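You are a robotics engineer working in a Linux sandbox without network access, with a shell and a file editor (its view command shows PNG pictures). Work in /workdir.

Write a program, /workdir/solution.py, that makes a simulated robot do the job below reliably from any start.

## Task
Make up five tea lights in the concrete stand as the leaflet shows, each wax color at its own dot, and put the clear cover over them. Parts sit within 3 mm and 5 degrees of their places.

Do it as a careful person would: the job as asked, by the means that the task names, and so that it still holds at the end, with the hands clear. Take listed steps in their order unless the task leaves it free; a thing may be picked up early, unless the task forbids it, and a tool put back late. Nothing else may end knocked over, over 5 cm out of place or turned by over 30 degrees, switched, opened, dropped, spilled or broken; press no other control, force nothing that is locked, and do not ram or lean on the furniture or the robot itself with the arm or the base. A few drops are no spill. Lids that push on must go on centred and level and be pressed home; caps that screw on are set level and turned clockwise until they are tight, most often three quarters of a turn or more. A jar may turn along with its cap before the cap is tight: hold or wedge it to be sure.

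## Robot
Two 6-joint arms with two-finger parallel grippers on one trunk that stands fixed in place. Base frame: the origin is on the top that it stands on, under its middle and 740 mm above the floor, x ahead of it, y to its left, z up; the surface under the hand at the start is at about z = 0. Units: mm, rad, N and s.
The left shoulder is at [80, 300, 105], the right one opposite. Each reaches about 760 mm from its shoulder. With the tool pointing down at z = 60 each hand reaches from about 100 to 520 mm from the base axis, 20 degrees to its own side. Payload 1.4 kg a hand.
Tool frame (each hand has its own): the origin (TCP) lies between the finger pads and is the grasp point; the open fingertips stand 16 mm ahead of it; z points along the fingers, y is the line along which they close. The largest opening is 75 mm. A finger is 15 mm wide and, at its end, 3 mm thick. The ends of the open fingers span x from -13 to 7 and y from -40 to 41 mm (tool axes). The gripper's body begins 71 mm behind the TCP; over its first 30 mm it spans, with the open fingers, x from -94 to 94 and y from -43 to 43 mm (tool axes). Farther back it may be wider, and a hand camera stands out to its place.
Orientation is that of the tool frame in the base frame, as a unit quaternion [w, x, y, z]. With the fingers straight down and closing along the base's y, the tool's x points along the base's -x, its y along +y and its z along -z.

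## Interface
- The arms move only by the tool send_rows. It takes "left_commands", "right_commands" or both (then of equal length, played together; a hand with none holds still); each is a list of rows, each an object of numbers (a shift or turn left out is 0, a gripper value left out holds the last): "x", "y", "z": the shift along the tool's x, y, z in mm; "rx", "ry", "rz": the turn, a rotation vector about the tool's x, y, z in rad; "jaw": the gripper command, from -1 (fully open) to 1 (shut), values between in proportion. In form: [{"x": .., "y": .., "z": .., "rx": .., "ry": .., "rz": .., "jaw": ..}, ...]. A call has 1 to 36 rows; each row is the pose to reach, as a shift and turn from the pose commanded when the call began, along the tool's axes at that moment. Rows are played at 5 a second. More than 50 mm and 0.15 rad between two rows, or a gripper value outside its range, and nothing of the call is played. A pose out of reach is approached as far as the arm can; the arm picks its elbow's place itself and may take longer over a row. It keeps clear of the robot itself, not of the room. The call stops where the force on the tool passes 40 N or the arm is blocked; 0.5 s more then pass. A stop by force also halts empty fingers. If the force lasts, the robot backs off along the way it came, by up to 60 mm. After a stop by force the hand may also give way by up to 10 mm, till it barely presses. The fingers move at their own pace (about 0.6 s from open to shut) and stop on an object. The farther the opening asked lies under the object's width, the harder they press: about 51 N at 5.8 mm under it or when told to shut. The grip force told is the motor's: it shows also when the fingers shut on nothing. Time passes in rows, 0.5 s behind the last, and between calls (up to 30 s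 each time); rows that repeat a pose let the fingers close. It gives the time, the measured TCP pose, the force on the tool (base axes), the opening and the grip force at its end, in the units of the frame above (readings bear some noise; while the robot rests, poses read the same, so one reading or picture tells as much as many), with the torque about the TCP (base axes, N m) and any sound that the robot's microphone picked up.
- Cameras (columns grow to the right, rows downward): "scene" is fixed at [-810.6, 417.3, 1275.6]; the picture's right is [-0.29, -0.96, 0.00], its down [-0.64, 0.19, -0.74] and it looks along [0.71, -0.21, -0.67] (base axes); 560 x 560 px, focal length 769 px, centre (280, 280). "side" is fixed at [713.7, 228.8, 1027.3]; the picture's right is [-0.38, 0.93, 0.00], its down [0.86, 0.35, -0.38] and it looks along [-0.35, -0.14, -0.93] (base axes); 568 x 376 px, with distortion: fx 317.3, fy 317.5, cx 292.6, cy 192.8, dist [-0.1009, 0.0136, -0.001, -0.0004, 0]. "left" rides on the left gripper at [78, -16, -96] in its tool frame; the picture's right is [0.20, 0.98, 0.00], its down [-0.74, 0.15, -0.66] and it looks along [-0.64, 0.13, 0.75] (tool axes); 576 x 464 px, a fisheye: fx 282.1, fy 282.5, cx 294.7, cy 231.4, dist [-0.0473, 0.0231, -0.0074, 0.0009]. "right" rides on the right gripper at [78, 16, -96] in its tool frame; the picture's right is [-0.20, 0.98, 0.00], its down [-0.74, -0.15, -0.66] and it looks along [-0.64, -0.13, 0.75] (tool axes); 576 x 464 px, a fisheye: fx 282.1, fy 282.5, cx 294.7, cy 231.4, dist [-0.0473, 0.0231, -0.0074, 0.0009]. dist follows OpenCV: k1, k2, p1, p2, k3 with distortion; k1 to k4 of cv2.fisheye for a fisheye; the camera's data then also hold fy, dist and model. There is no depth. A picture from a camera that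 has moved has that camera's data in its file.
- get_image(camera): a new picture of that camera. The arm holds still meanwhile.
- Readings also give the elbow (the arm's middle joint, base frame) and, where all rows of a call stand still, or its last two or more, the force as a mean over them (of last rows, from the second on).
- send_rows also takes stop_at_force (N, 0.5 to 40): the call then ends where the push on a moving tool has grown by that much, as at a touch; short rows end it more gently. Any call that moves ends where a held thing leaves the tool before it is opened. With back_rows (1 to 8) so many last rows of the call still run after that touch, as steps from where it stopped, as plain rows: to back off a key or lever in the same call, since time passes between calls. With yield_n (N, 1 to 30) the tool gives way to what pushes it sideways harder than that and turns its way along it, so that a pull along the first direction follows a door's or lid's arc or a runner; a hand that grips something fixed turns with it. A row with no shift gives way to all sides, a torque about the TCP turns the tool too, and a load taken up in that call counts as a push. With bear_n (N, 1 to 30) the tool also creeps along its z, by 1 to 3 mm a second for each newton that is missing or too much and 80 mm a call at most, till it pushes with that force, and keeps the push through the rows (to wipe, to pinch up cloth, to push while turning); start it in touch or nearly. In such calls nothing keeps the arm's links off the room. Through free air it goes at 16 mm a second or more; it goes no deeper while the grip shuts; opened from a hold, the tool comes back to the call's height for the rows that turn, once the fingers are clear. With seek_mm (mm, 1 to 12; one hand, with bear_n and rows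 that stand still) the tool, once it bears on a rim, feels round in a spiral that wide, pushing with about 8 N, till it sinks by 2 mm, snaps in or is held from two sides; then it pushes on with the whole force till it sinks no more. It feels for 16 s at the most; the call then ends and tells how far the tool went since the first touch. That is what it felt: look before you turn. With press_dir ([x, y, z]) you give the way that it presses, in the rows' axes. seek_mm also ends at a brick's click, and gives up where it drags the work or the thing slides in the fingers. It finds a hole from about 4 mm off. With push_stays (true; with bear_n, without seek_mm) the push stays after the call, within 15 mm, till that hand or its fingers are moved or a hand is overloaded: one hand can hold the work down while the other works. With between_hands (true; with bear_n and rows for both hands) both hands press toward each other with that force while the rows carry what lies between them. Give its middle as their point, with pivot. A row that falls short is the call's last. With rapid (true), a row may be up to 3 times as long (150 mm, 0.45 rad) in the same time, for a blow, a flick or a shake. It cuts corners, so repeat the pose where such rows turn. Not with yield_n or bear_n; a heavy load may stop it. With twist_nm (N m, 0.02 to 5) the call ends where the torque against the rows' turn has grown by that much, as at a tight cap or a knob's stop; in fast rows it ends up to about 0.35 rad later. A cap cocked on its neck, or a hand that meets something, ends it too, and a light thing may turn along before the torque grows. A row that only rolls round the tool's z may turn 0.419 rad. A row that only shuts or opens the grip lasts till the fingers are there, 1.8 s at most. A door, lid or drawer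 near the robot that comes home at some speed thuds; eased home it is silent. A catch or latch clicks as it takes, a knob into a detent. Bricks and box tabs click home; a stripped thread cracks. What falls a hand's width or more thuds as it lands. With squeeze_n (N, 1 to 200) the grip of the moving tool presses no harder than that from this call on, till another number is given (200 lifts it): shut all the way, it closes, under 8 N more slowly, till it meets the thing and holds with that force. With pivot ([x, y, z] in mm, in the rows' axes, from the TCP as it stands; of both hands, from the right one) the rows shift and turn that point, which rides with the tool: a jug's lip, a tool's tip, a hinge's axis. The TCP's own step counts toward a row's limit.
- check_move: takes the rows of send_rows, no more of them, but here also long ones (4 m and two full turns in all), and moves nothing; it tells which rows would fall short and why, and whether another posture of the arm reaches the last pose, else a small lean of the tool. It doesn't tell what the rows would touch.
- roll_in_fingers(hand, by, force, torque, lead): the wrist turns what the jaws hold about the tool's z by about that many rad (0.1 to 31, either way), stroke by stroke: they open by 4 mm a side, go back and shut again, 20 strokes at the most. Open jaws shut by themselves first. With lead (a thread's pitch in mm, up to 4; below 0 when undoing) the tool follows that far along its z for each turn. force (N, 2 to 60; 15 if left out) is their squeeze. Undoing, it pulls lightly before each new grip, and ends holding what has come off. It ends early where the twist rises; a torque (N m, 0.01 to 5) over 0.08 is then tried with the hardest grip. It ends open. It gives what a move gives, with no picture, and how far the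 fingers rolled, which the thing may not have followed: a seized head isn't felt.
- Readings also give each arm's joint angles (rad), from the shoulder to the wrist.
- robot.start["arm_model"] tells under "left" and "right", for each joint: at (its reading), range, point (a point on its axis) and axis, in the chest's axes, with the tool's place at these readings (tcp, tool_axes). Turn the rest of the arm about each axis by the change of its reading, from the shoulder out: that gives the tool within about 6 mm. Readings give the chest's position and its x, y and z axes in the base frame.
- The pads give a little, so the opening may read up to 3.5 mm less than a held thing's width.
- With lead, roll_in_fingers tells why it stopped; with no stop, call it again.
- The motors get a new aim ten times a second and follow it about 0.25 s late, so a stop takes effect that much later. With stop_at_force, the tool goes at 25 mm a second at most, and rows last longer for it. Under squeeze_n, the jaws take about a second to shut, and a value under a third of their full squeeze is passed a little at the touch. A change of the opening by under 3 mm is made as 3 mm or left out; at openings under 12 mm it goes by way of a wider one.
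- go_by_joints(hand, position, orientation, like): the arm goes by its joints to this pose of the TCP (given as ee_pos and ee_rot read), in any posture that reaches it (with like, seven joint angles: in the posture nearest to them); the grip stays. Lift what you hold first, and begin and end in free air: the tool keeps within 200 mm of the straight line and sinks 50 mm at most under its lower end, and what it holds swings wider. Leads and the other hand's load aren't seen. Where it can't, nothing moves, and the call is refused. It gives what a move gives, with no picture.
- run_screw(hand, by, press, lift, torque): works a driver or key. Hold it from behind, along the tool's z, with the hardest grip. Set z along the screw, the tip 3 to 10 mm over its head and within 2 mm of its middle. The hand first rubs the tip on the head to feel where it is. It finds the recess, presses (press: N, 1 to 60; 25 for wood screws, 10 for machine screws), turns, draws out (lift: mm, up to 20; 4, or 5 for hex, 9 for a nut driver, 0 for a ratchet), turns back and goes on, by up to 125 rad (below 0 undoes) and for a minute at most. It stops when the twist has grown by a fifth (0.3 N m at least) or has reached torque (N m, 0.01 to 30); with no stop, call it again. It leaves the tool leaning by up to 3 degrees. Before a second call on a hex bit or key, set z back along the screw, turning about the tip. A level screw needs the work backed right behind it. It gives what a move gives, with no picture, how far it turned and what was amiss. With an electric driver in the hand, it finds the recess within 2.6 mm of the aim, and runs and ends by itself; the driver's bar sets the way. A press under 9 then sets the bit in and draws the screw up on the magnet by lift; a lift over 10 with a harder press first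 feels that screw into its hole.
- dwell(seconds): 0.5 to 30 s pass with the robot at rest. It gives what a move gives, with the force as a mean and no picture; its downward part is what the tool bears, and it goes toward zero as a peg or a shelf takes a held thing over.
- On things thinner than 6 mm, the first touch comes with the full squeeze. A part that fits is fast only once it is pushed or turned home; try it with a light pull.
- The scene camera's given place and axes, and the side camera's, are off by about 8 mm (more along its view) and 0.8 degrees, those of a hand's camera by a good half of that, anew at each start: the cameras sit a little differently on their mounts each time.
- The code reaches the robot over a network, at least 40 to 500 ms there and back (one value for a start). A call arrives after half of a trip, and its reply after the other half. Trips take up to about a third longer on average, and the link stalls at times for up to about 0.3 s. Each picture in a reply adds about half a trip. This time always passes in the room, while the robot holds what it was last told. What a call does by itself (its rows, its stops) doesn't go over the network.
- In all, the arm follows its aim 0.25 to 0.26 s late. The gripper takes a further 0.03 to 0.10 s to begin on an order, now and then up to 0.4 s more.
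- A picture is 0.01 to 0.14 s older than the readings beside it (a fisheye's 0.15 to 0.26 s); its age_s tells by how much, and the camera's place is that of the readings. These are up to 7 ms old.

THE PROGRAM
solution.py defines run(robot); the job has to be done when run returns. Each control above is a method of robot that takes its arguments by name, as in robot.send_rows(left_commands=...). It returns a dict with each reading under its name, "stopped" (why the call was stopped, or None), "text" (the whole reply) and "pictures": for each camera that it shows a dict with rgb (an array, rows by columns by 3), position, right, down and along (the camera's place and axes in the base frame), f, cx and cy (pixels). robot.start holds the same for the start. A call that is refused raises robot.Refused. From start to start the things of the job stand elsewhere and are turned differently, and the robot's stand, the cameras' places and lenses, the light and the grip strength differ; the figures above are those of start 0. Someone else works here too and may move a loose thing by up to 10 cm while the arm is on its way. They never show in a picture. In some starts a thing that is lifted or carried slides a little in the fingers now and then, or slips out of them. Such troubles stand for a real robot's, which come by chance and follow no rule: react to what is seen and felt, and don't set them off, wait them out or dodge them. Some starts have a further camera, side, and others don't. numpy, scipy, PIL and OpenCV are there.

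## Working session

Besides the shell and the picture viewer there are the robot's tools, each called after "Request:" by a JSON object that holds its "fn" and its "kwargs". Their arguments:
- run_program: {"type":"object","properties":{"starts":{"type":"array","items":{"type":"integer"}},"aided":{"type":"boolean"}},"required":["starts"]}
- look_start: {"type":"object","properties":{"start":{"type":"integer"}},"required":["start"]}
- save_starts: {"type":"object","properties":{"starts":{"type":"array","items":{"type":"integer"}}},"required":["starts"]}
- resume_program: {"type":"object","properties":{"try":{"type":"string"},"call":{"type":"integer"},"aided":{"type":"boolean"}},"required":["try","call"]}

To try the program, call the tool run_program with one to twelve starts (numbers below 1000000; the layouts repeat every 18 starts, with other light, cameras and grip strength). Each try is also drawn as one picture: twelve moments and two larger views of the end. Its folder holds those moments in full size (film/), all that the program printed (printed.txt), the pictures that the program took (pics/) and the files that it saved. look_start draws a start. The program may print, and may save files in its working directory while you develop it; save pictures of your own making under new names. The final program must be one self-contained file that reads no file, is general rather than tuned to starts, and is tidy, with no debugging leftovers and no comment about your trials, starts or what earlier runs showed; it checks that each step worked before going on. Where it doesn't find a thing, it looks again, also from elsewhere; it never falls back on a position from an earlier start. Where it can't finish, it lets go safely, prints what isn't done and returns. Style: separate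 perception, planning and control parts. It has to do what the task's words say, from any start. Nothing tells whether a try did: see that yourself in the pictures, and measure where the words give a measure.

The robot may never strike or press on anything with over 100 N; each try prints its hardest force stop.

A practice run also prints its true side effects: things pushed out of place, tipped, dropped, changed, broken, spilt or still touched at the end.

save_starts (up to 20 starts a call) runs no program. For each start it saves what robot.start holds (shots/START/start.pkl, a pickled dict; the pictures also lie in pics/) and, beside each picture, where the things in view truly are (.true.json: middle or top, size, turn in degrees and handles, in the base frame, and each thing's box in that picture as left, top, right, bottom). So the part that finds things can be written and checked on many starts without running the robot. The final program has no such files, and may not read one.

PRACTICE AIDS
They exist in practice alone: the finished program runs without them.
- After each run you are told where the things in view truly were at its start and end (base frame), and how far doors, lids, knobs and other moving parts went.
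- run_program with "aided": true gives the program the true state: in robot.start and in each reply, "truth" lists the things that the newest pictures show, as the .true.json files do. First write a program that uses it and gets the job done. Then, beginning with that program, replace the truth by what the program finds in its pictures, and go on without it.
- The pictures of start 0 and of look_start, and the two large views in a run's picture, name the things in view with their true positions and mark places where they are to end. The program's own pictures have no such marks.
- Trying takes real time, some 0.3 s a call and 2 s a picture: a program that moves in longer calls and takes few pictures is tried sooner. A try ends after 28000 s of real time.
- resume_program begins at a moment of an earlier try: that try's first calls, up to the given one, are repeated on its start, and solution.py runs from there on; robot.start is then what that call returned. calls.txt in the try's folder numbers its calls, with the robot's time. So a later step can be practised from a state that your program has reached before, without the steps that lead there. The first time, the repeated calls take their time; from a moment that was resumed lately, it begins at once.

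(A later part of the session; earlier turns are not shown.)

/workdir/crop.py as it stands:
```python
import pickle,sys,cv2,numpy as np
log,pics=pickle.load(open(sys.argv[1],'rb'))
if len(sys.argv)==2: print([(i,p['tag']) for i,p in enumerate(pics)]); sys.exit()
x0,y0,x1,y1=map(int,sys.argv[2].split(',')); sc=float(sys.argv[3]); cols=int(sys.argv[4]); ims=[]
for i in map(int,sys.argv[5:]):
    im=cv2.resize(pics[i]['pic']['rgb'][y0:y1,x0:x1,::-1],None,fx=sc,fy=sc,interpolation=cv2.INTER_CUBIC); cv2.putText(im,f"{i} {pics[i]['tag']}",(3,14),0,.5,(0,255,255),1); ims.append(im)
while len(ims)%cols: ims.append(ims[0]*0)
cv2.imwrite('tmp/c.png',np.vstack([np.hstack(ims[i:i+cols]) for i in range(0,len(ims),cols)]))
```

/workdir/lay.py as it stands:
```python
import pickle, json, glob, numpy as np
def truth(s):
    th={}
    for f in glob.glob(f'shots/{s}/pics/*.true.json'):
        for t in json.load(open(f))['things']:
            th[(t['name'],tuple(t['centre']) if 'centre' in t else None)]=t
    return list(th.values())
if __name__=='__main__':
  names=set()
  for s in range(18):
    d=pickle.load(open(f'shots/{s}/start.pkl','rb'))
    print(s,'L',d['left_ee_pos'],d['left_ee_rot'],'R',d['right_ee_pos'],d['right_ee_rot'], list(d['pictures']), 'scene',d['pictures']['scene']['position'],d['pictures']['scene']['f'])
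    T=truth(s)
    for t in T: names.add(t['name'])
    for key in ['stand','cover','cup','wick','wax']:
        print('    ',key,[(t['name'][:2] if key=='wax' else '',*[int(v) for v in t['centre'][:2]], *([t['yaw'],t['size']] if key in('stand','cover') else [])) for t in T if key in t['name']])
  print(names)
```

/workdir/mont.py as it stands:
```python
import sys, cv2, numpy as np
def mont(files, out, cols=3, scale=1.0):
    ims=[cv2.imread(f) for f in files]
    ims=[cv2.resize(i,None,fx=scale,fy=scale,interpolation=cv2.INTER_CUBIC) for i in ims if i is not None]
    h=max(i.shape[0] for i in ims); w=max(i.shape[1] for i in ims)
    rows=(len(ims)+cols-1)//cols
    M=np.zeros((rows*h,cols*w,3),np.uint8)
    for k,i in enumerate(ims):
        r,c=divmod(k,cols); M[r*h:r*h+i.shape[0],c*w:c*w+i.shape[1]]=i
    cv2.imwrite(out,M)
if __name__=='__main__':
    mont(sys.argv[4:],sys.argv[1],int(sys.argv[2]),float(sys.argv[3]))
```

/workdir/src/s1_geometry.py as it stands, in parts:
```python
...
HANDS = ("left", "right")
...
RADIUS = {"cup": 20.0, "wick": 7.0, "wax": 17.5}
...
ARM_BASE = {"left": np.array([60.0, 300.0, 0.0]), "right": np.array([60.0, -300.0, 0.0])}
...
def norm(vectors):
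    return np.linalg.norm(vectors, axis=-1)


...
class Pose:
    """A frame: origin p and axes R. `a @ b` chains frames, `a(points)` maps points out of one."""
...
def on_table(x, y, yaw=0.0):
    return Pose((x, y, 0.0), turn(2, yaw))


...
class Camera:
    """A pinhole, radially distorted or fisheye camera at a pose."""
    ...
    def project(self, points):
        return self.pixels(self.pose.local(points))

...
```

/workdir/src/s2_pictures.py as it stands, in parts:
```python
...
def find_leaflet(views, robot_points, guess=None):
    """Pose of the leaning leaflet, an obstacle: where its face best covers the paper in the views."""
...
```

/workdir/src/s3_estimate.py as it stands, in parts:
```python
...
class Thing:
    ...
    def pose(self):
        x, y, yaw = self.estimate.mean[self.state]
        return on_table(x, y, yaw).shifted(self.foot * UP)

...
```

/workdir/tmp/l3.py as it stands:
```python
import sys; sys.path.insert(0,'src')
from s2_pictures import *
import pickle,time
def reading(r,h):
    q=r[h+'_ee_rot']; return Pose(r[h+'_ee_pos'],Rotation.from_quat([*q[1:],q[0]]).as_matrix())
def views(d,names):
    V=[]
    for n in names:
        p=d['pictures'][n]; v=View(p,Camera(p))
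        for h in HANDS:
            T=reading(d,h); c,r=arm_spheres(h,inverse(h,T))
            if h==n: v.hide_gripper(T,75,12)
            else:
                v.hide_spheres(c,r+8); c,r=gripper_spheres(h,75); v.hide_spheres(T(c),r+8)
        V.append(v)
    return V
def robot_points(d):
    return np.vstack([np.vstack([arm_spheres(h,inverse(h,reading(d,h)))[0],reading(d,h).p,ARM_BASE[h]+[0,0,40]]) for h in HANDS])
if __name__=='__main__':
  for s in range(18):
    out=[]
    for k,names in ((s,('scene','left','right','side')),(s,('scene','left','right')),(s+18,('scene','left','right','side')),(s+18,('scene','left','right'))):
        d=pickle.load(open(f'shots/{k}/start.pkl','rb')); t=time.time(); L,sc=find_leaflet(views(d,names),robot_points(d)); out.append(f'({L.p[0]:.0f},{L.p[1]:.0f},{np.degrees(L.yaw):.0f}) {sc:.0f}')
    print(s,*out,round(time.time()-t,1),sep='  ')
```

View /workdir/start0/pics/000_scene.png

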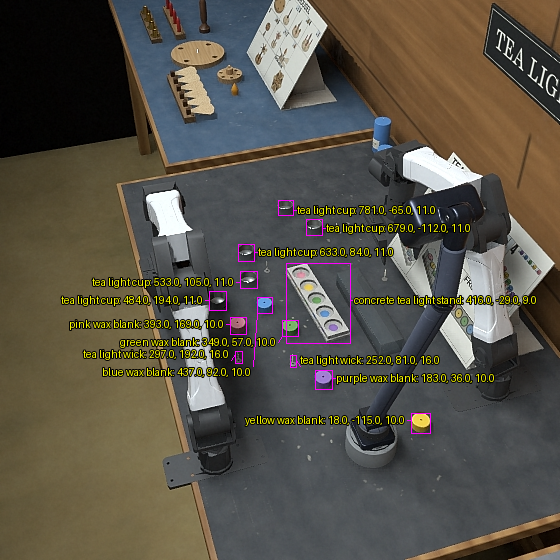

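```bash
cd /workdir && ls runs runs/010_start0 runs/010_start0/pics | head -120; python - <<'E'
import pickle
s,log=pickle.load(open('runs/010_start0/rec.pkl','rb'))
print(s.keys())
for t in s['truth']: print(t)
for l in log[:8]: print(l[0], {k:(v if k=='camera' else '..') for k,v in l[1].items()}, l[3:], list(l[2].keys())[:5])
E
```

```text
runs:
002_start2
003_start2
004_start2
004_start9
005_start2
006_start2
007_start2
007_start9
008_start9
010_start0
010_start11
010_start16
010_start17
010_start22
010_start3
010_start31
010_start5

runs/010_start0:
calls.txt
film
film.png
pics
printed.txt
rec.pkl
solution.py

runs/010_start0/pics:
000_left.json
000_left.png
000_right.json
000_right.png
000_scene.json
000_scene.png
000_side.json
000_side.png
004_left.json
004_left.png
006_left.json
006_left.png
009_left.json
009_left.png
011_left.json
011_left.png
014_left.json
014_left.png
016_left.json
016_left.png
019_left.json
019_left.png
021_left.json
021_left.png
024_left.json
024_left.png
026_left.json
026_left.png
029_left.json
029_left.png
031_left.json
031_left.png
034_left.json
034_left.png
036_left.json
036_left.png
039_left.json
039_left.png
041_left.json
041_left.png
045_right.json
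045_right.png
048_right.json
048_right.png
050_right.json
050_right.png
053_right.json
053_right.png
055_right.json
055_right.png
058_right.json
058_right.png
060_right.json
060_right.png
063_right.json
063_right.png
dict_keys(['stopped', 'text', 'clock', 'left_ee_pos', 'left_ee_rot', 'left_wrist_force', 'left_moment', 'left_opening', 'left_gripper_force', 'left_joint angles', 'left_elbow', 'right_ee_pos', 'right_ee_rot', 'right_wrist_force', 'right_moment', 'right_opening', 'right_gripper_force', 'right_joint angles', 'right_elbow', 'chest position', 'chest axes', 'truth', 'pictures', 'arm_model'])
{'name': 'concrete tea light stand', 'centre': [416.0, -29.0, 9.0], 'size': [252.0, 58.0, 18.0], 'yaw': -176.0, 'tilt': 0, 'foot_top_z': [0.0, 18.0]}
{'name': 'tea light cup', 'centre': [484.0, 194.0, 11.0], 'size': [41.0, 41.0, 22.0], 'yaw': 19.0, 'tilt': 0, 'foot_top_z': [0.0, 22.0]}
{'name': 'tea light cup', 'centre': [533.0, 105.0, 11.0], 'size': [41.0, 41.0, 22.0], 'yaw': 51.0, 'tilt': 0, 'foot_top_z': [0.0, 22.0]}
{'name': 'tea light cup', 'centre': [781.0, -65.0, 11.0], 'size': [41.0, 41.0, 22.0], 'yaw': 97.0, 'tilt': 0, 'foot_top_z': [0.0, 22.0]}
{'name': 'tea light cup', 'centre': [633.0, 84.0, 11.0], 'size': [41.0, 41.0, 22.0], 'yaw': 179.0, 'tilt': 0, 'foot_top_z': [0.0, 22.0]}
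{'name': 'tea light cup', 'centre': [679.0, -112.0, 11.0], 'size': [41.0, 41.0, 22.0], 'yaw': 9.0, 'tilt': 0, 'foot_top_z': [0.0, 22.0]}
{'name': 'tea light wick', 'centre': [657.0, -168.0, 16.0], 'size': [14.0, 14.0, 31.0], 'yaw': 82.0, 'tilt': 0, 'foot_top_z': [0.0, 31.0]}
{'name': 'tea light wick', 'centre': [561.0, 50.0, 16.0], 'size': [14.0, 14.0, 31.0], 'yaw': -109.0, 'tilt': 0, 'foot_top_z': [0.0, 31.0]}
{'name': 'tea light wick', 'centre': [446.0, -216.0, 16.0], 'size': [14.0, 14.0, 31.0], 'yaw': 177.0, 'tilt': 0, 'foot_top_z': [0.0, 31.0]}
{'name': 'tea light wick', 'centre': [297.0, 192.0, 16.0], 'size': [14.0, 14.0, 31.0], 'yaw': -134.0, 'tilt': 0, 'foot_top_z': [0.0, 31.0]}
{'name': 'tea light wick', 'centre': [252.0, 81.0, 16.0], 'size': [14.0, 14.0, 31.0], 'yaw': 179.0, 'tilt': 0, 'foot_top_z': [0.0, 31.0]}
{'name': 'pink wax blank', 'centre': [393.0, 169.0, 10.0], 'size': [36.0, 36.0, 20.0], 'yaw': 161.0, 'tilt': 0, 'foot_top_z': [0.0, 20.0]}
{'name': 'yellow wax blank', 'centre': [18.0, -115.0, 10.0], 'size': [36.0, 36.0, 20.0], 'yaw': -44.0, 'tilt': 0, 'foot_top_z': [0.0, 20.0]}
{'name': 'green wax blank', 'centre': [349.0, 57.0, 10.0], 'size': [36.0, 36.0, 20.0], 'yaw': -177.0, 'tilt': 0, 'foot_top_z': [0.0, 20.0]}
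{'name': 'blue wax blank', 'centre': [437.0, 92.0, 10.0], 'size': [36.0, 36.0, 20.0], 'yaw': 167.0, 'tilt': 0, 'foot_top_z': [0.0, 20.0]}
{'name': 'purple wax blank', 'centre': [183.0, 36.0, 10.0], 'size': [36.0, 36.0, 20.0], 'yaw': 155.0, 'tilt': 0, 'foot_top_z': [0.0, 20.0]}Traceback (most recent call last):
  File "<stdin>", line 5, in <module>
KeyError: 0
```

```bash
cd /workdir && cat > ds.py <<'E'
"""dev: dataset loader for recorded runs"""
import sys, pickle, glob, json, os
sys.path.insert(0, '/workdir/src')
import numpy as np, cv2
np.set_printoptions(precision=2, suppress=True, linewidth=190)
from scipy.spatial.transform import Rotation
from s1_geometry import *
def rpose(r, h):
    q = r[h + '_ee_rot']; return Pose(r[h + '_ee_pos'], Rotation.from_quat([*q[1:], q[0]]).as_matrix())
def load(run):
    """yields (start, events); an event is a log entry, with rgb filled in for pictures"""
    start, log = pickle.load(open(f'{run}/rec.pkl', 'rb'))
    for i, e in enumerate(log):
        e['no'] = i + 1
        for c, p in e['reply'].get('pictures', {}).items():
            f = f'{run}/pics/{i + 1:03d}_{c}.png'
            if not os.path.exists(f): f = f'{run}/pics/{i + 1:04d}_{c}.png'
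            p['file'] = f
    return start, log
def rgb(p):
    if 'rgb' not in p: p['rgb'] = cv2.imread(p['file'])[..., ::-1].copy()
    return p
def kind_of(name):
    for k in ('stand', 'cover', 'cup', 'wick', 'wax'):
        if k in name: return k
def truths(start, log):
    out = {}
    for r in [start] + [e['reply'] for e in log]:
        for t in r.get('truth', []): out[(t['name'], tuple(t['centre']))] = t
    return list(out.values())
SURVEYS = sorted(glob.glob('/workdir/runs/010_start*'))
E
python - <<'E'
import sys; sys.path.insert(0,'/workdir')
from ds import *
from mont import mont
s,log=load('/workdir/runs/010_start0')
print([ (e['no'],e['name'][:4]) for e in log][:12])
fs=[p['file'] for e in log for p in e['reply']['pictures'].values()]
print(len(fs), all(os.path.exists(f) for f in fs))
mont([fs[i] for i in (2,4,6,8,10,13)],'/workdir/tmp/m.png',3,1)
E
```

```text
[(1, 'send'), (2, 'send'), (3, 'get_'), (4, 'send'), (5, 'get_'), (6, 'send'), (7, 'get_'), (8, 'send'), (9, 'get_'), (10, 'send'), (11, 'get_'), (12, 'send')]
24 False[ WARN:0@0.307] global loadsave.cpp:275 findDecoder imread_('/workdir/runs/010_start0/pics/0007_left.png'): can't open/read file: check file path/integrity
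[ WARN:0@0.315] global loadsave.cpp:275 findDecoder imread_('/workdir/runs/010_start0/pics/0015_left.png'): can't open/read file: check file path/integrity
[ WARN:0@0.323] global loadsave.cpp:275 findDecoder imread_('/workdir/runs/010_start0/pics/0023_left.png'): can't open/read file: check file path/integrity
```

View /workdir/tmp/m.png

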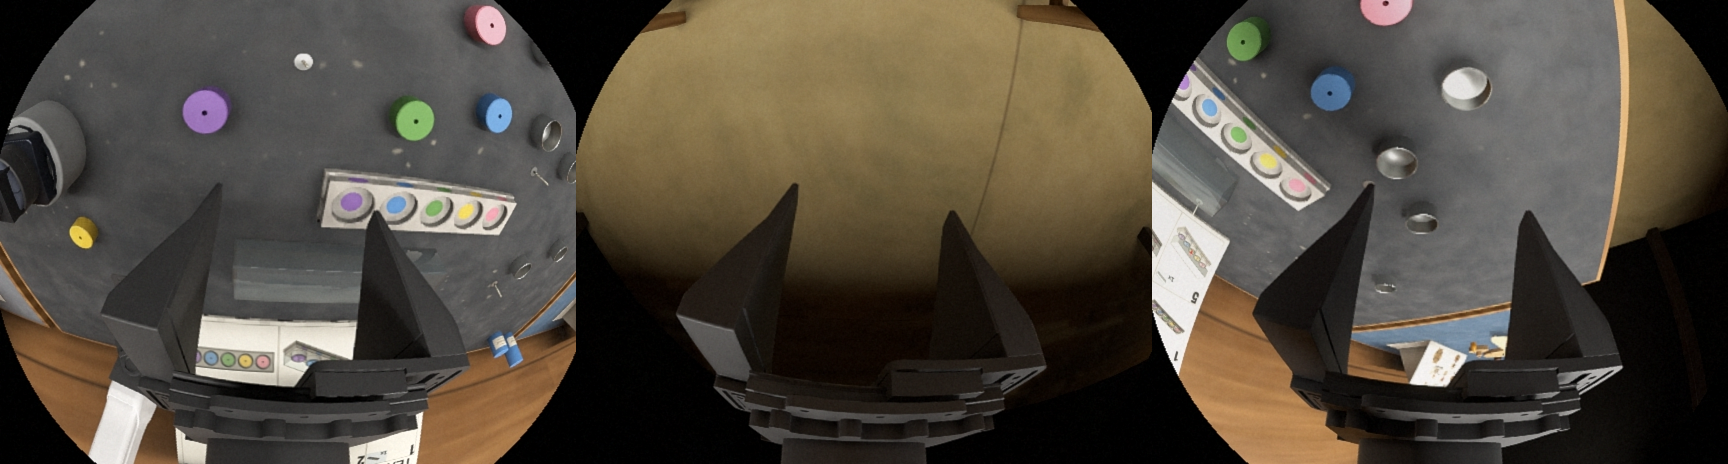

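```bash
cd /workdir && head -12 runs/010_start0/calls.txt && python - <<'E'
import re
t=open('/workdir/ds.py').read()
a=t.index("    for i, e in enumerate(log):"); b=t.index("    return start, log")
t=t[:a]+"""    files = sorted((f for f in glob.glob(f'{run}/pics/*.png') if int(os.path.basename(f).split('_')[0]) > 0), key=lambda f: int(os.path.basename(f).split('_')[0]))
    shots = [(c, p) for e in log for c, p in e['reply'].get('pictures', {}).items()]
    files = files[len(files) - len(shots):] if len(files) > len(shots) else files
    for i, e in enumerate(log): e['no'] = i + 1
    for (c, p), f in zip(shots, files):
        assert f.endswith(c + '.png'), (c, f); p['file'] = f
"""+t[b:]
open('/workdir/ds.py','w').write(t)
E
python - <<'E'
import sys; sys.path.insert(0,'/workdir')
from ds import *
from mont import mont
s,log=load('/workdir/runs/010_start0')
fs=[p['file'] for e in log for p in e['reply']['pictures'].values()]
print(len(fs), all(os.path.exists(f) for f in fs))
mont(fs[:24],'/workdir/tmp/m.png',6,.55)
E
```

```text
1 3.0 s send_rows
2 5.3 s send_rows
3 5.5 s get_image
4 9.2 s send_rows
5 9.3 s get_image
6 12.8 s send_rows
7 13.0 s get_image
8 15.8 s send_rows
9 16.0 s get_image
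10 19.8 s send_rows
11 20.0 s get_image
12 23.8 s send_rows
24 True
```

View /workdir/tmp/m.png

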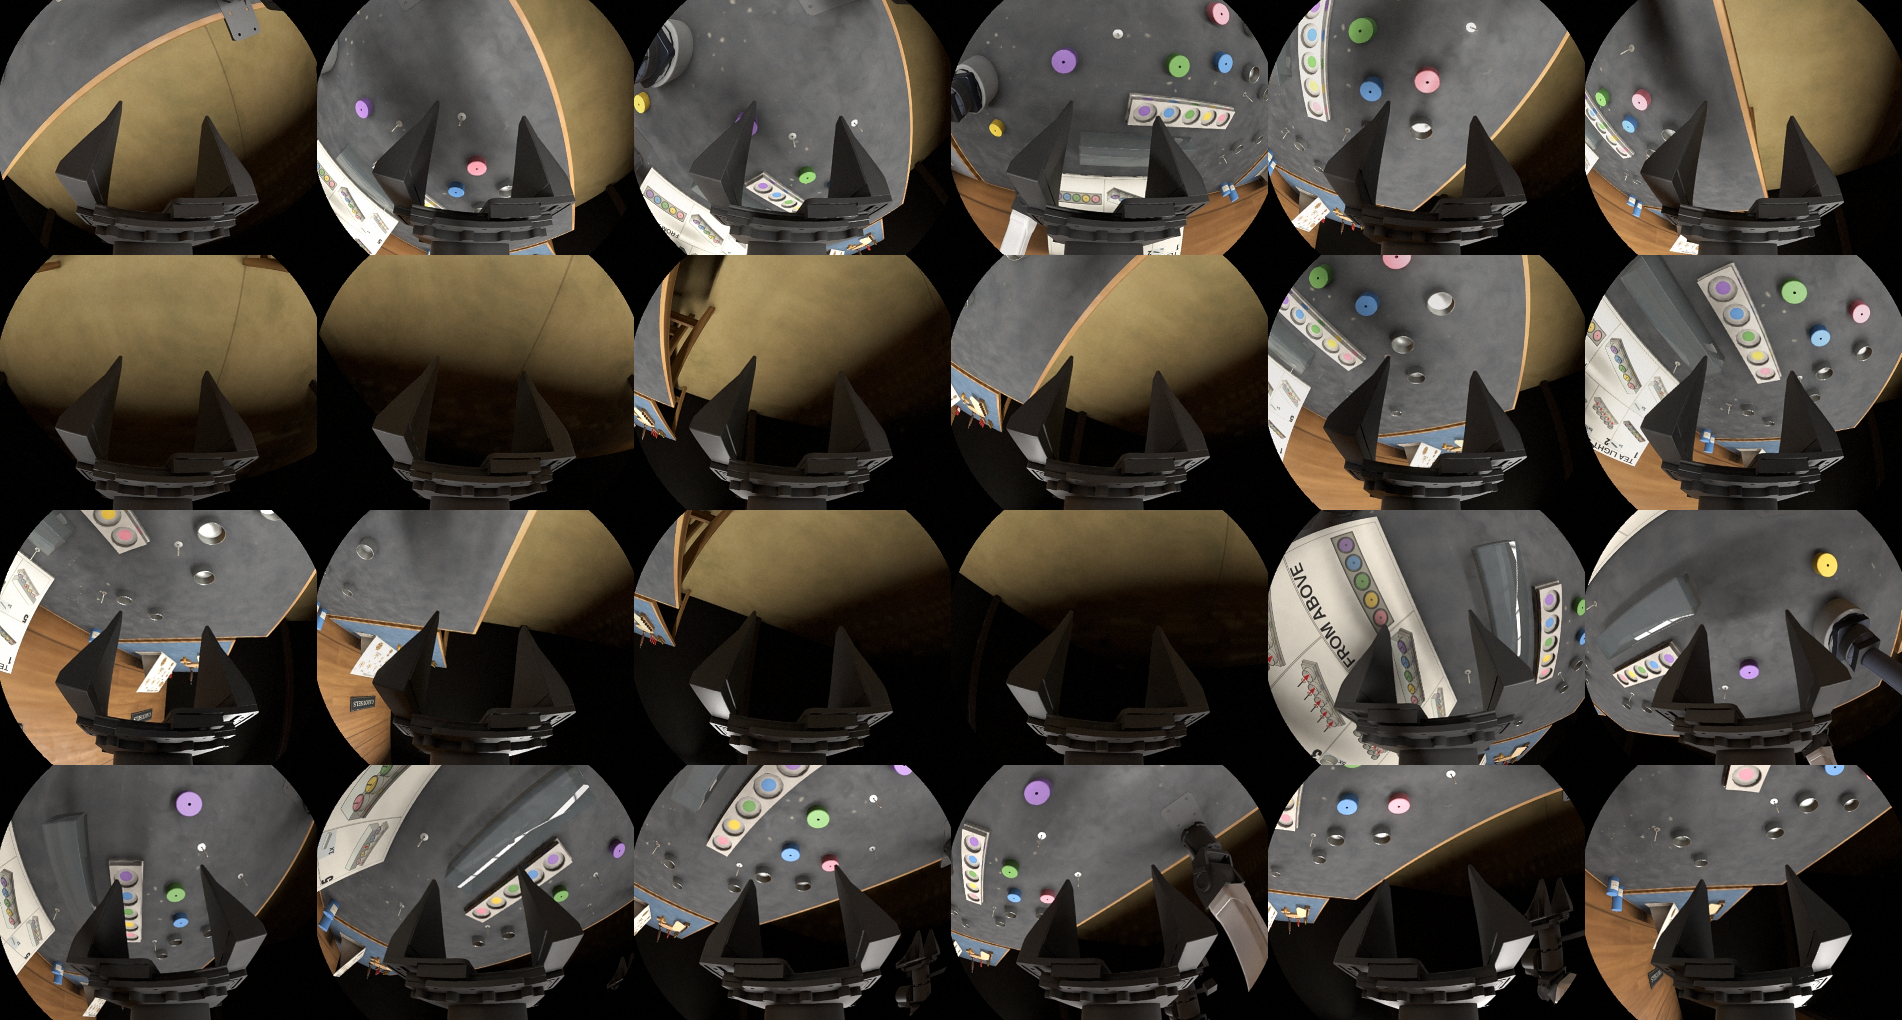

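```bash
cd /workdir && cat > tmp/plot_lay.py <<'E'
import sys; sys.path.insert(0,'/workdir'); sys.path.insert(0,'/workdir/tmp')
from ds import *
from lay import truth
import l3
from s2_pictures import *
LAY={}
for s in range(18):
    T={}
    for k in (s,s+18):
        for t in truth(k): T[(t['name'],tuple(t['centre']))]=t
    for run in glob.glob('/workdir/runs/*_start*'):
        n=int(run.split('start')[-1])
        if n%18==s and os.path.exists(run+'/rec.pkl') and '010_' in run:
            for t in truths(*load(run)): T[(t['name'],tuple(t['centre']))]=t
    d=pickle.load(open(f'/workdir/shots/{s}/start.pkl','rb'))
    L,sc=find_leaflet(l3.views(d,list(d['pictures'])),l3.robot_points(d))
    LAY[s]=dict(things=[(kind_of(t['name']),t['name'].split()[0],t['centre'][0],t['centre'][1],t['yaw']) for t in T.values()],leaflet=(L.p[0],L.p[1],L.yaw))
cov={0:(339,-129,-178),2:(461,120,-133),5:(360,86,-135),8:(283,-118,176),9:(512,129,-142),10:(432,112,38),11:(400,-145,178),13:(465,36,93),14:(432,136,-128),15:(508,124,-136),17:(484,179,-135)}
for s,c in cov.items():
    if not any(t[0]=='cover' for t in LAY[s]['things']): LAY[s]['things'].append(('cover','clear',*c))
pickle.dump(LAY,open('/workdir/layouts.pkl','wb'))
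E
python tmp/plot_lay.py; cat > plotlay.py <<'E'
from ds import *
LAY=pickle.load(open('/workdir/layouts.pkl','rb'))
COL=dict(pink=(180,150,255),yellow=(0,220,255),green=(0,200,0),blue=(255,120,0),purple=(220,60,160))
def draw(L,s,sc=.3):
    im=np.full((int(1000*sc),int(1050*sc),3),50,np.uint8)
    P=lambda x,y:(int((550-y)*sc),int((900-x)*sc))
    for h in HANDS:
        cv2.circle(im,P(*ARM_BASE[h][:2]),int(40*sc),(200,200,200),1); cv2.circle(im,P(*ARM_BASE[h][:2]),int(470*sc),(90,90,90),1); cv2.circle(im,P(*ARM_BASE[h][:2]),int(690*sc),(70,70,120),1)
    cv2.circle(im,P(0,0),int(50*sc),(200,200,200),1)
    T=on_table(*L['leaflet']); cv2.polylines(im,[np.array([P(*p[:2]) for p in T([[-210,-96,0],[210,-96,0],[210,96,0],[-210,96,0]])])],True,(255,255,255))
    for k,c,x,y,yaw in L['things']:
        if k in RADIUS: cv2.circle(im,P(x,y),int(RADIUS[k]*sc+1),COL.get(c,(255,255,255) if k=='wick' else (170,170,170)),-1 if k!='cup' else 1)
        else: cv2.polylines(im,[np.array([P(*p[:2]) for p in on_table(x,y,np.radians(yaw))([[-126,-29,0],[126,-29,0],[126,29,0],[-126,29,0]])])],True,(255,255,0) if k=='cover' else (0,120,255))
    cv2.putText(im,f"{s} n={len(L['things'])}",(3,14),0,.5,(0,255,255)); return im
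if __name__=='__main__':
    ims=[draw(LAY[s],s) for s in range(18)]
    cv2.imwrite('/workdir/tmp/m.png',np.vstack([np.hstack(ims[i:i+6]) for i in (0,6,12)]))
E
python plotlay.py
```

```text
(no output)
```

View /workdir/tmp/m.png

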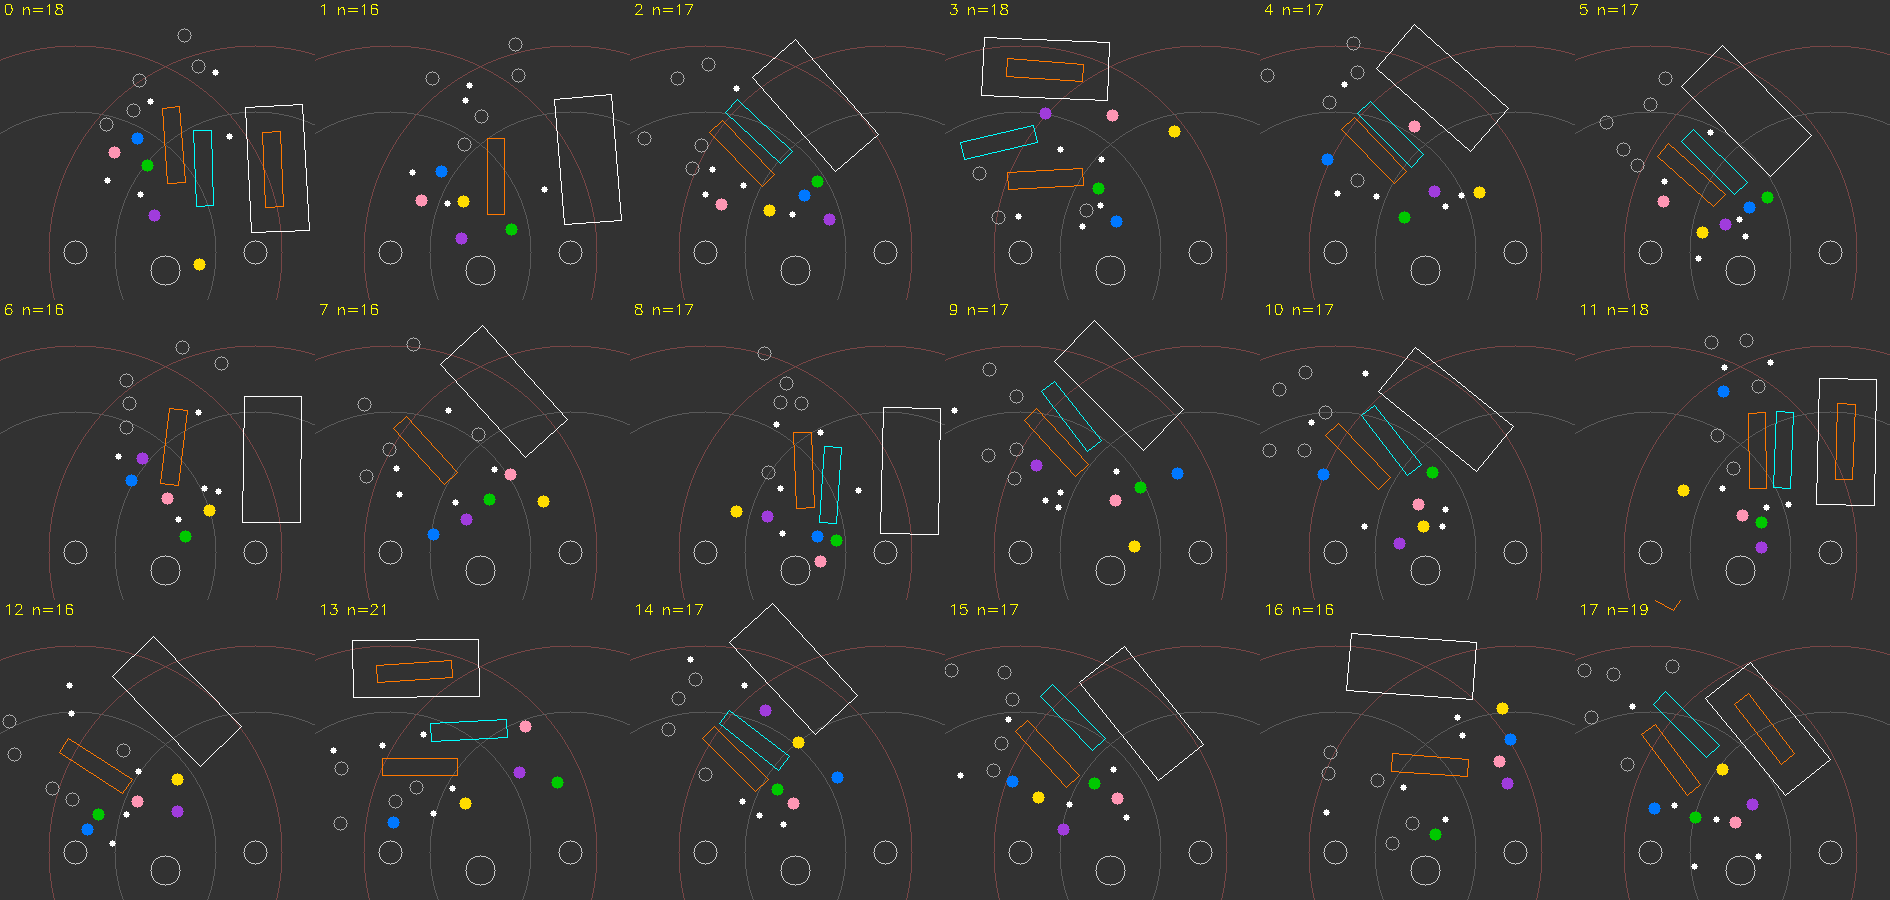

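```bash
cd /workdir && sed -i "s/def kind_of(name):/def kind_of(name):\n    if 'tea light' not in name and 'wax blank' not in name and 'cover' not in name: return None/" ds.py && python - <<'E'
import sys; sys.path.insert(0,'/workdir')
from ds import *
print({t['name'] for r in SURVEYS for t in truths(*load(r))})
rng=np.random.default_rng(0)
crops={'cup':[],'wick':[]}
for run in SURVEYS:
    s,log=load(run); T=truths(s,log); c={'cup':[],'wick':[]}
    for e in log:
        for h,p in e['reply']['pictures'].items():
            cam=Camera(p)
            for t in T:
                k=kind_of(t['name'])
                if k in c:
                    P=np.array(t['centre']); u=cam.project(P); d=norm(P-cam.pose.p)
                    if d<330 and 90<u[0]<486 and 60<u[1]<190: c[k].append((p,u))
    for k in c:
        for i in rng.permutation(len(c[k]))[:4]:
            p,u=c[k][i]; crops[k].append(cv2.resize(cv2.getRectSubPix(rgb(p)['rgb'][...,::-1].copy(),(110,110),tuple(u)),None,fx=2.1,fy=2.1,interpolation=cv2.INTER_CUBIC))
for k in crops:
    ims=crops[k]
    while len(ims)%8: ims.append(ims[0]*0)
    cv2.imwrite(f'/workdir/tmp/{k}.png',np.vstack([np.hstack(ims[i:i+8]) for i in range(0,len(ims),8)]))
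E
```

```text
{'wooden vane', 'tea light wick', 'yellow wax blank', 'leaflet', 'clear dust cover', 'green wax blank', 'tea light cup', 'pink wax blank', 'short blue pillar candle', 'concrete tea light stand', 'purple wax blank', 'tall blue pillar candle', 'blue wax blank'}
```

View /workdir/tmp/cup.png

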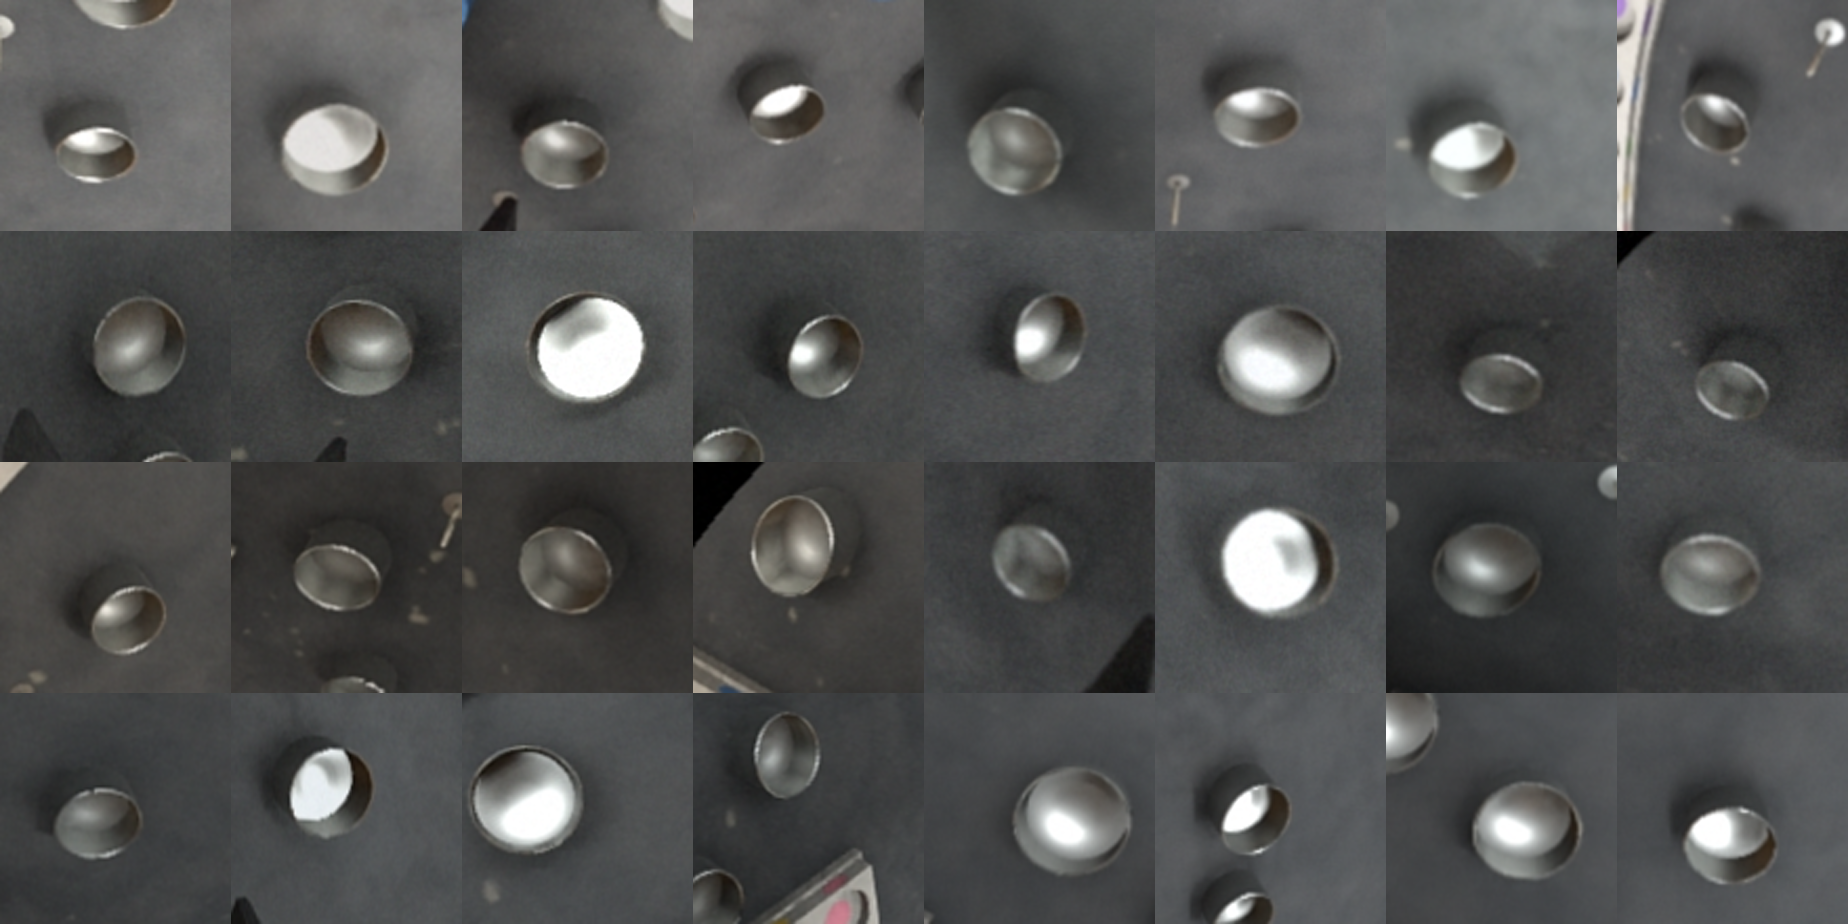

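View /workdir/tmp/wick.png

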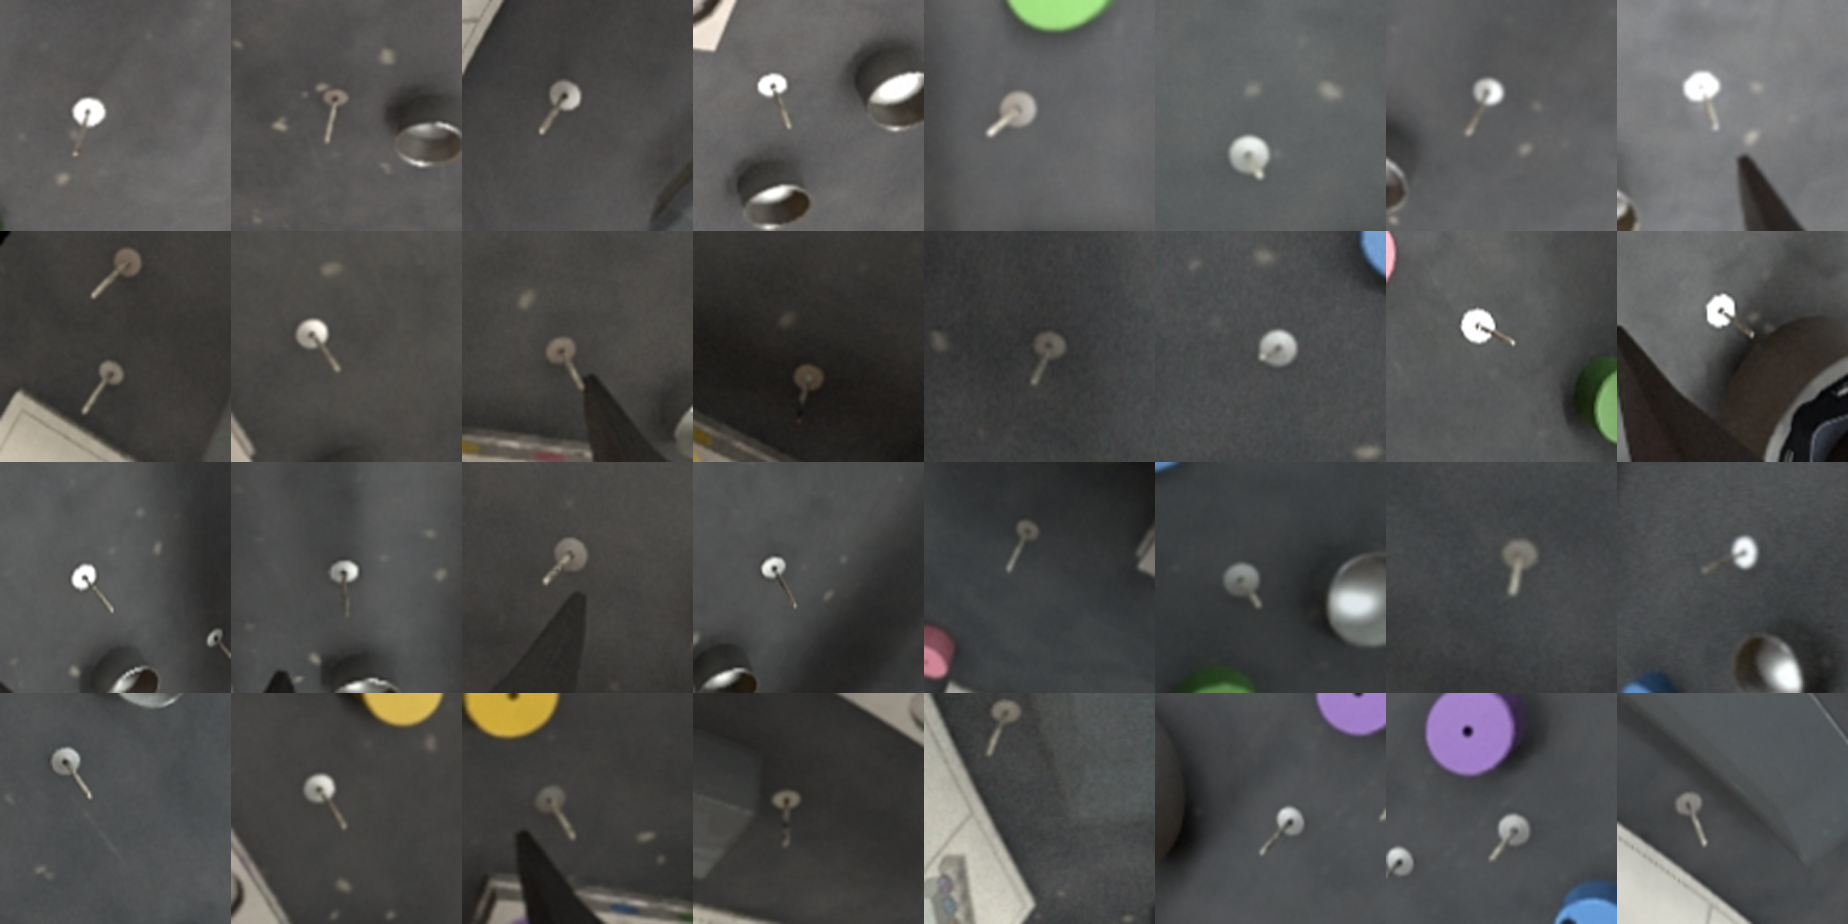

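```bash
cd /workdir && python crop.py runs/008_start9/log.pkl; python crop.py runs/006_start2/log.pkl
```

```text
[(0, 'at cup'), (1, 'grip cup'), (2, 'over cup'), (3, 'over cup'), (4, 'over cup'), (5, 'over cup'), (6, 'done cup'), (7, 'at cup'), (8, 'grip cup'), (9, 'over cup'), (10, 'over cup'), (11, 'over cup'), (12, 'over cup'), (13, 'done cup'), (14, 'at cup'), (15, 'grip cup'), (16, 'over cup'), (17, 'over cup'), (18, 'over cup'), (19, 'over cup'), (20, 'done cup'), (21, 'at wick'), (22, 'grip wick'), (23, 'over wick'), (24, 'over wick'), (25, 'over wick'), (26, 'over wick'), (27, 'down wick'), (28, 'done wick'), (29, 'at wick'), (30, 'grip wick'), (31, 'over wick'), (32, 'over wick'), (33, 'over wick'), (34, 'over wick'), (35, 'down wick'), (36, 'done wick'), (37, 'at wick'), (38, 'grip wick'), (39, 'over wick'), (40, 'over wick'), (41, 'down wick'), (42, 'done wick'), (43, 'at wick'), (44, 'grip wick'), (45, 'over wick'), (46, 'over wick'), (47, 'down wick'), (48, 'done wick'), (49, 'at wick'), (50, 'grip wick'), (51, 'over wick'), (52, 'over wick'), (53, 'over wick'), (54, 'over wick'), (55, 'down wick'), (56, 'done wick'), (57, 'at wick'), (58, 'grip wick'), (59, 'over wick'), (60, 'over wick'), (61, 'over wick'), (62, 'over wick'), (63, 'down wick'), (64, 'done wick'), (65, 'at wick'), (66, 'grip wick'), (67, 'over wick'), (68, 'over wick'), (69, 'over wick'), (70, 'over wick'), (71, 'down wick'), (72, 'done wick'), (73, 'at wick'), (74, 'grip wick'), (75, 'over wick'), (76, 'down wick'), (77, 'done wick'), (78, 'at wax'), (79, 'grip wax'), (80, 'over wax'), (81, 'over wax'), (82, 'over wax'), (83, 'over wax'), (84, 'down wax'), (85, 'down wax'), (86, 'down wax'), (87, 'down wax'), (88, 'down wax'), (89, 'done wax'), (90, 'at wax'), (91, 'grip wax'), (92, 'over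 wax'), (93, 'over wax'), (94, 'over wax'), (95, 'over wax'), (96, 'down wax'), (97, 'down wax'), (98, 'down wax'), (99, 'down wax'), (100, 'down wax'), (101, 'done wax'), (102, 'at wax'), (103, 'grip wax'), (104, 'over wax'), (105, 'over wax'), (106, 'down wax'), (107, 'down wax'), (108, 'down wax'), (109, 'down wax'), (110, 'down wax'), (111, 'done wax')]
[(0, 'pre cup'), (1, 'at cup'), (2, 'grip cup'), (3, 'lift cup'), (4, 'over cup'), (5, 'over cup'), (6, 'over cup'), (7, 'down cup'), (8, 'open cup'), (9, 'done cup'), (10, 'pre cup'), (11, 'at cup'), (12, 'grip cup'), (13, 'lift cup'), (14, 'over cup'), (15, 'over cup'), (16, 'down cup'), (17, 'open cup'), (18, 'done cup'), (19, 'pre cup'), (20, 'at cup'), (21, 'grip cup'), (22, 'lift cup'), (23, 'over cup'), (24, 'over cup'), (25, 'over cup'), (26, 'down cup'), (27, 'open cup'), (28, 'done cup'), (29, 'pre wick'), (30, 'at wick'), (31, 'grip wick'), (32, 'lift wick'), (33, 'over wick'), (34, 'over wick'), (35, 'over wick'), (36, 'down wick'), (37, 'open wick'), (38, 'done wick'), (39, 'pre wick'), (40, 'at wick'), (41, 'grip wick'), (42, 'lift wick'), (43, 'over wick'), (44, 'over wick'), (45, 'over wick'), (46, 'down wick'), (47, 'open wick'), (48, 'done wick'), (49, 'pre wax'), (50, 'at wax'), (51, 'grip wax'), (52, 'lift wax'), (53, 'over wax'), (54, 'over wax'), (55, 'down wax'), (56, 'down wax'), (57, 'down wax'), (58, 'down wax'), (59, 'down wax'), (60, 'open wax'), (61, 'done wax'), (62, 'pre wax'), (63, 'at wax'), (64, 'grip wax'), (65, 'lift wax'), (66, 'over wax'), (67, 'over wax'), (68, 'over wax'), (69, 'down wax'), (70, 'down wax'), (71, 'down wax'), (72, 'down wax'), (73, 'down wax'), (74, 'open wax'), (75, 'done wax')]
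```

```bash
cd /workdir && python crop.py runs/008_start9/log.pkl 140,70,440,320 1.25 5 14 15 18 19 20 29 30 33 35 36 78 79 81 86 89 && cp tmp/c.png tmp/c1.png && python crop.py runs/006_start2/log.pkl 140,70,440,320 1.25 5 10 13 15 16 18 32 35 36 38 45 52 66 70 74 75
```

```text
(no output)
```

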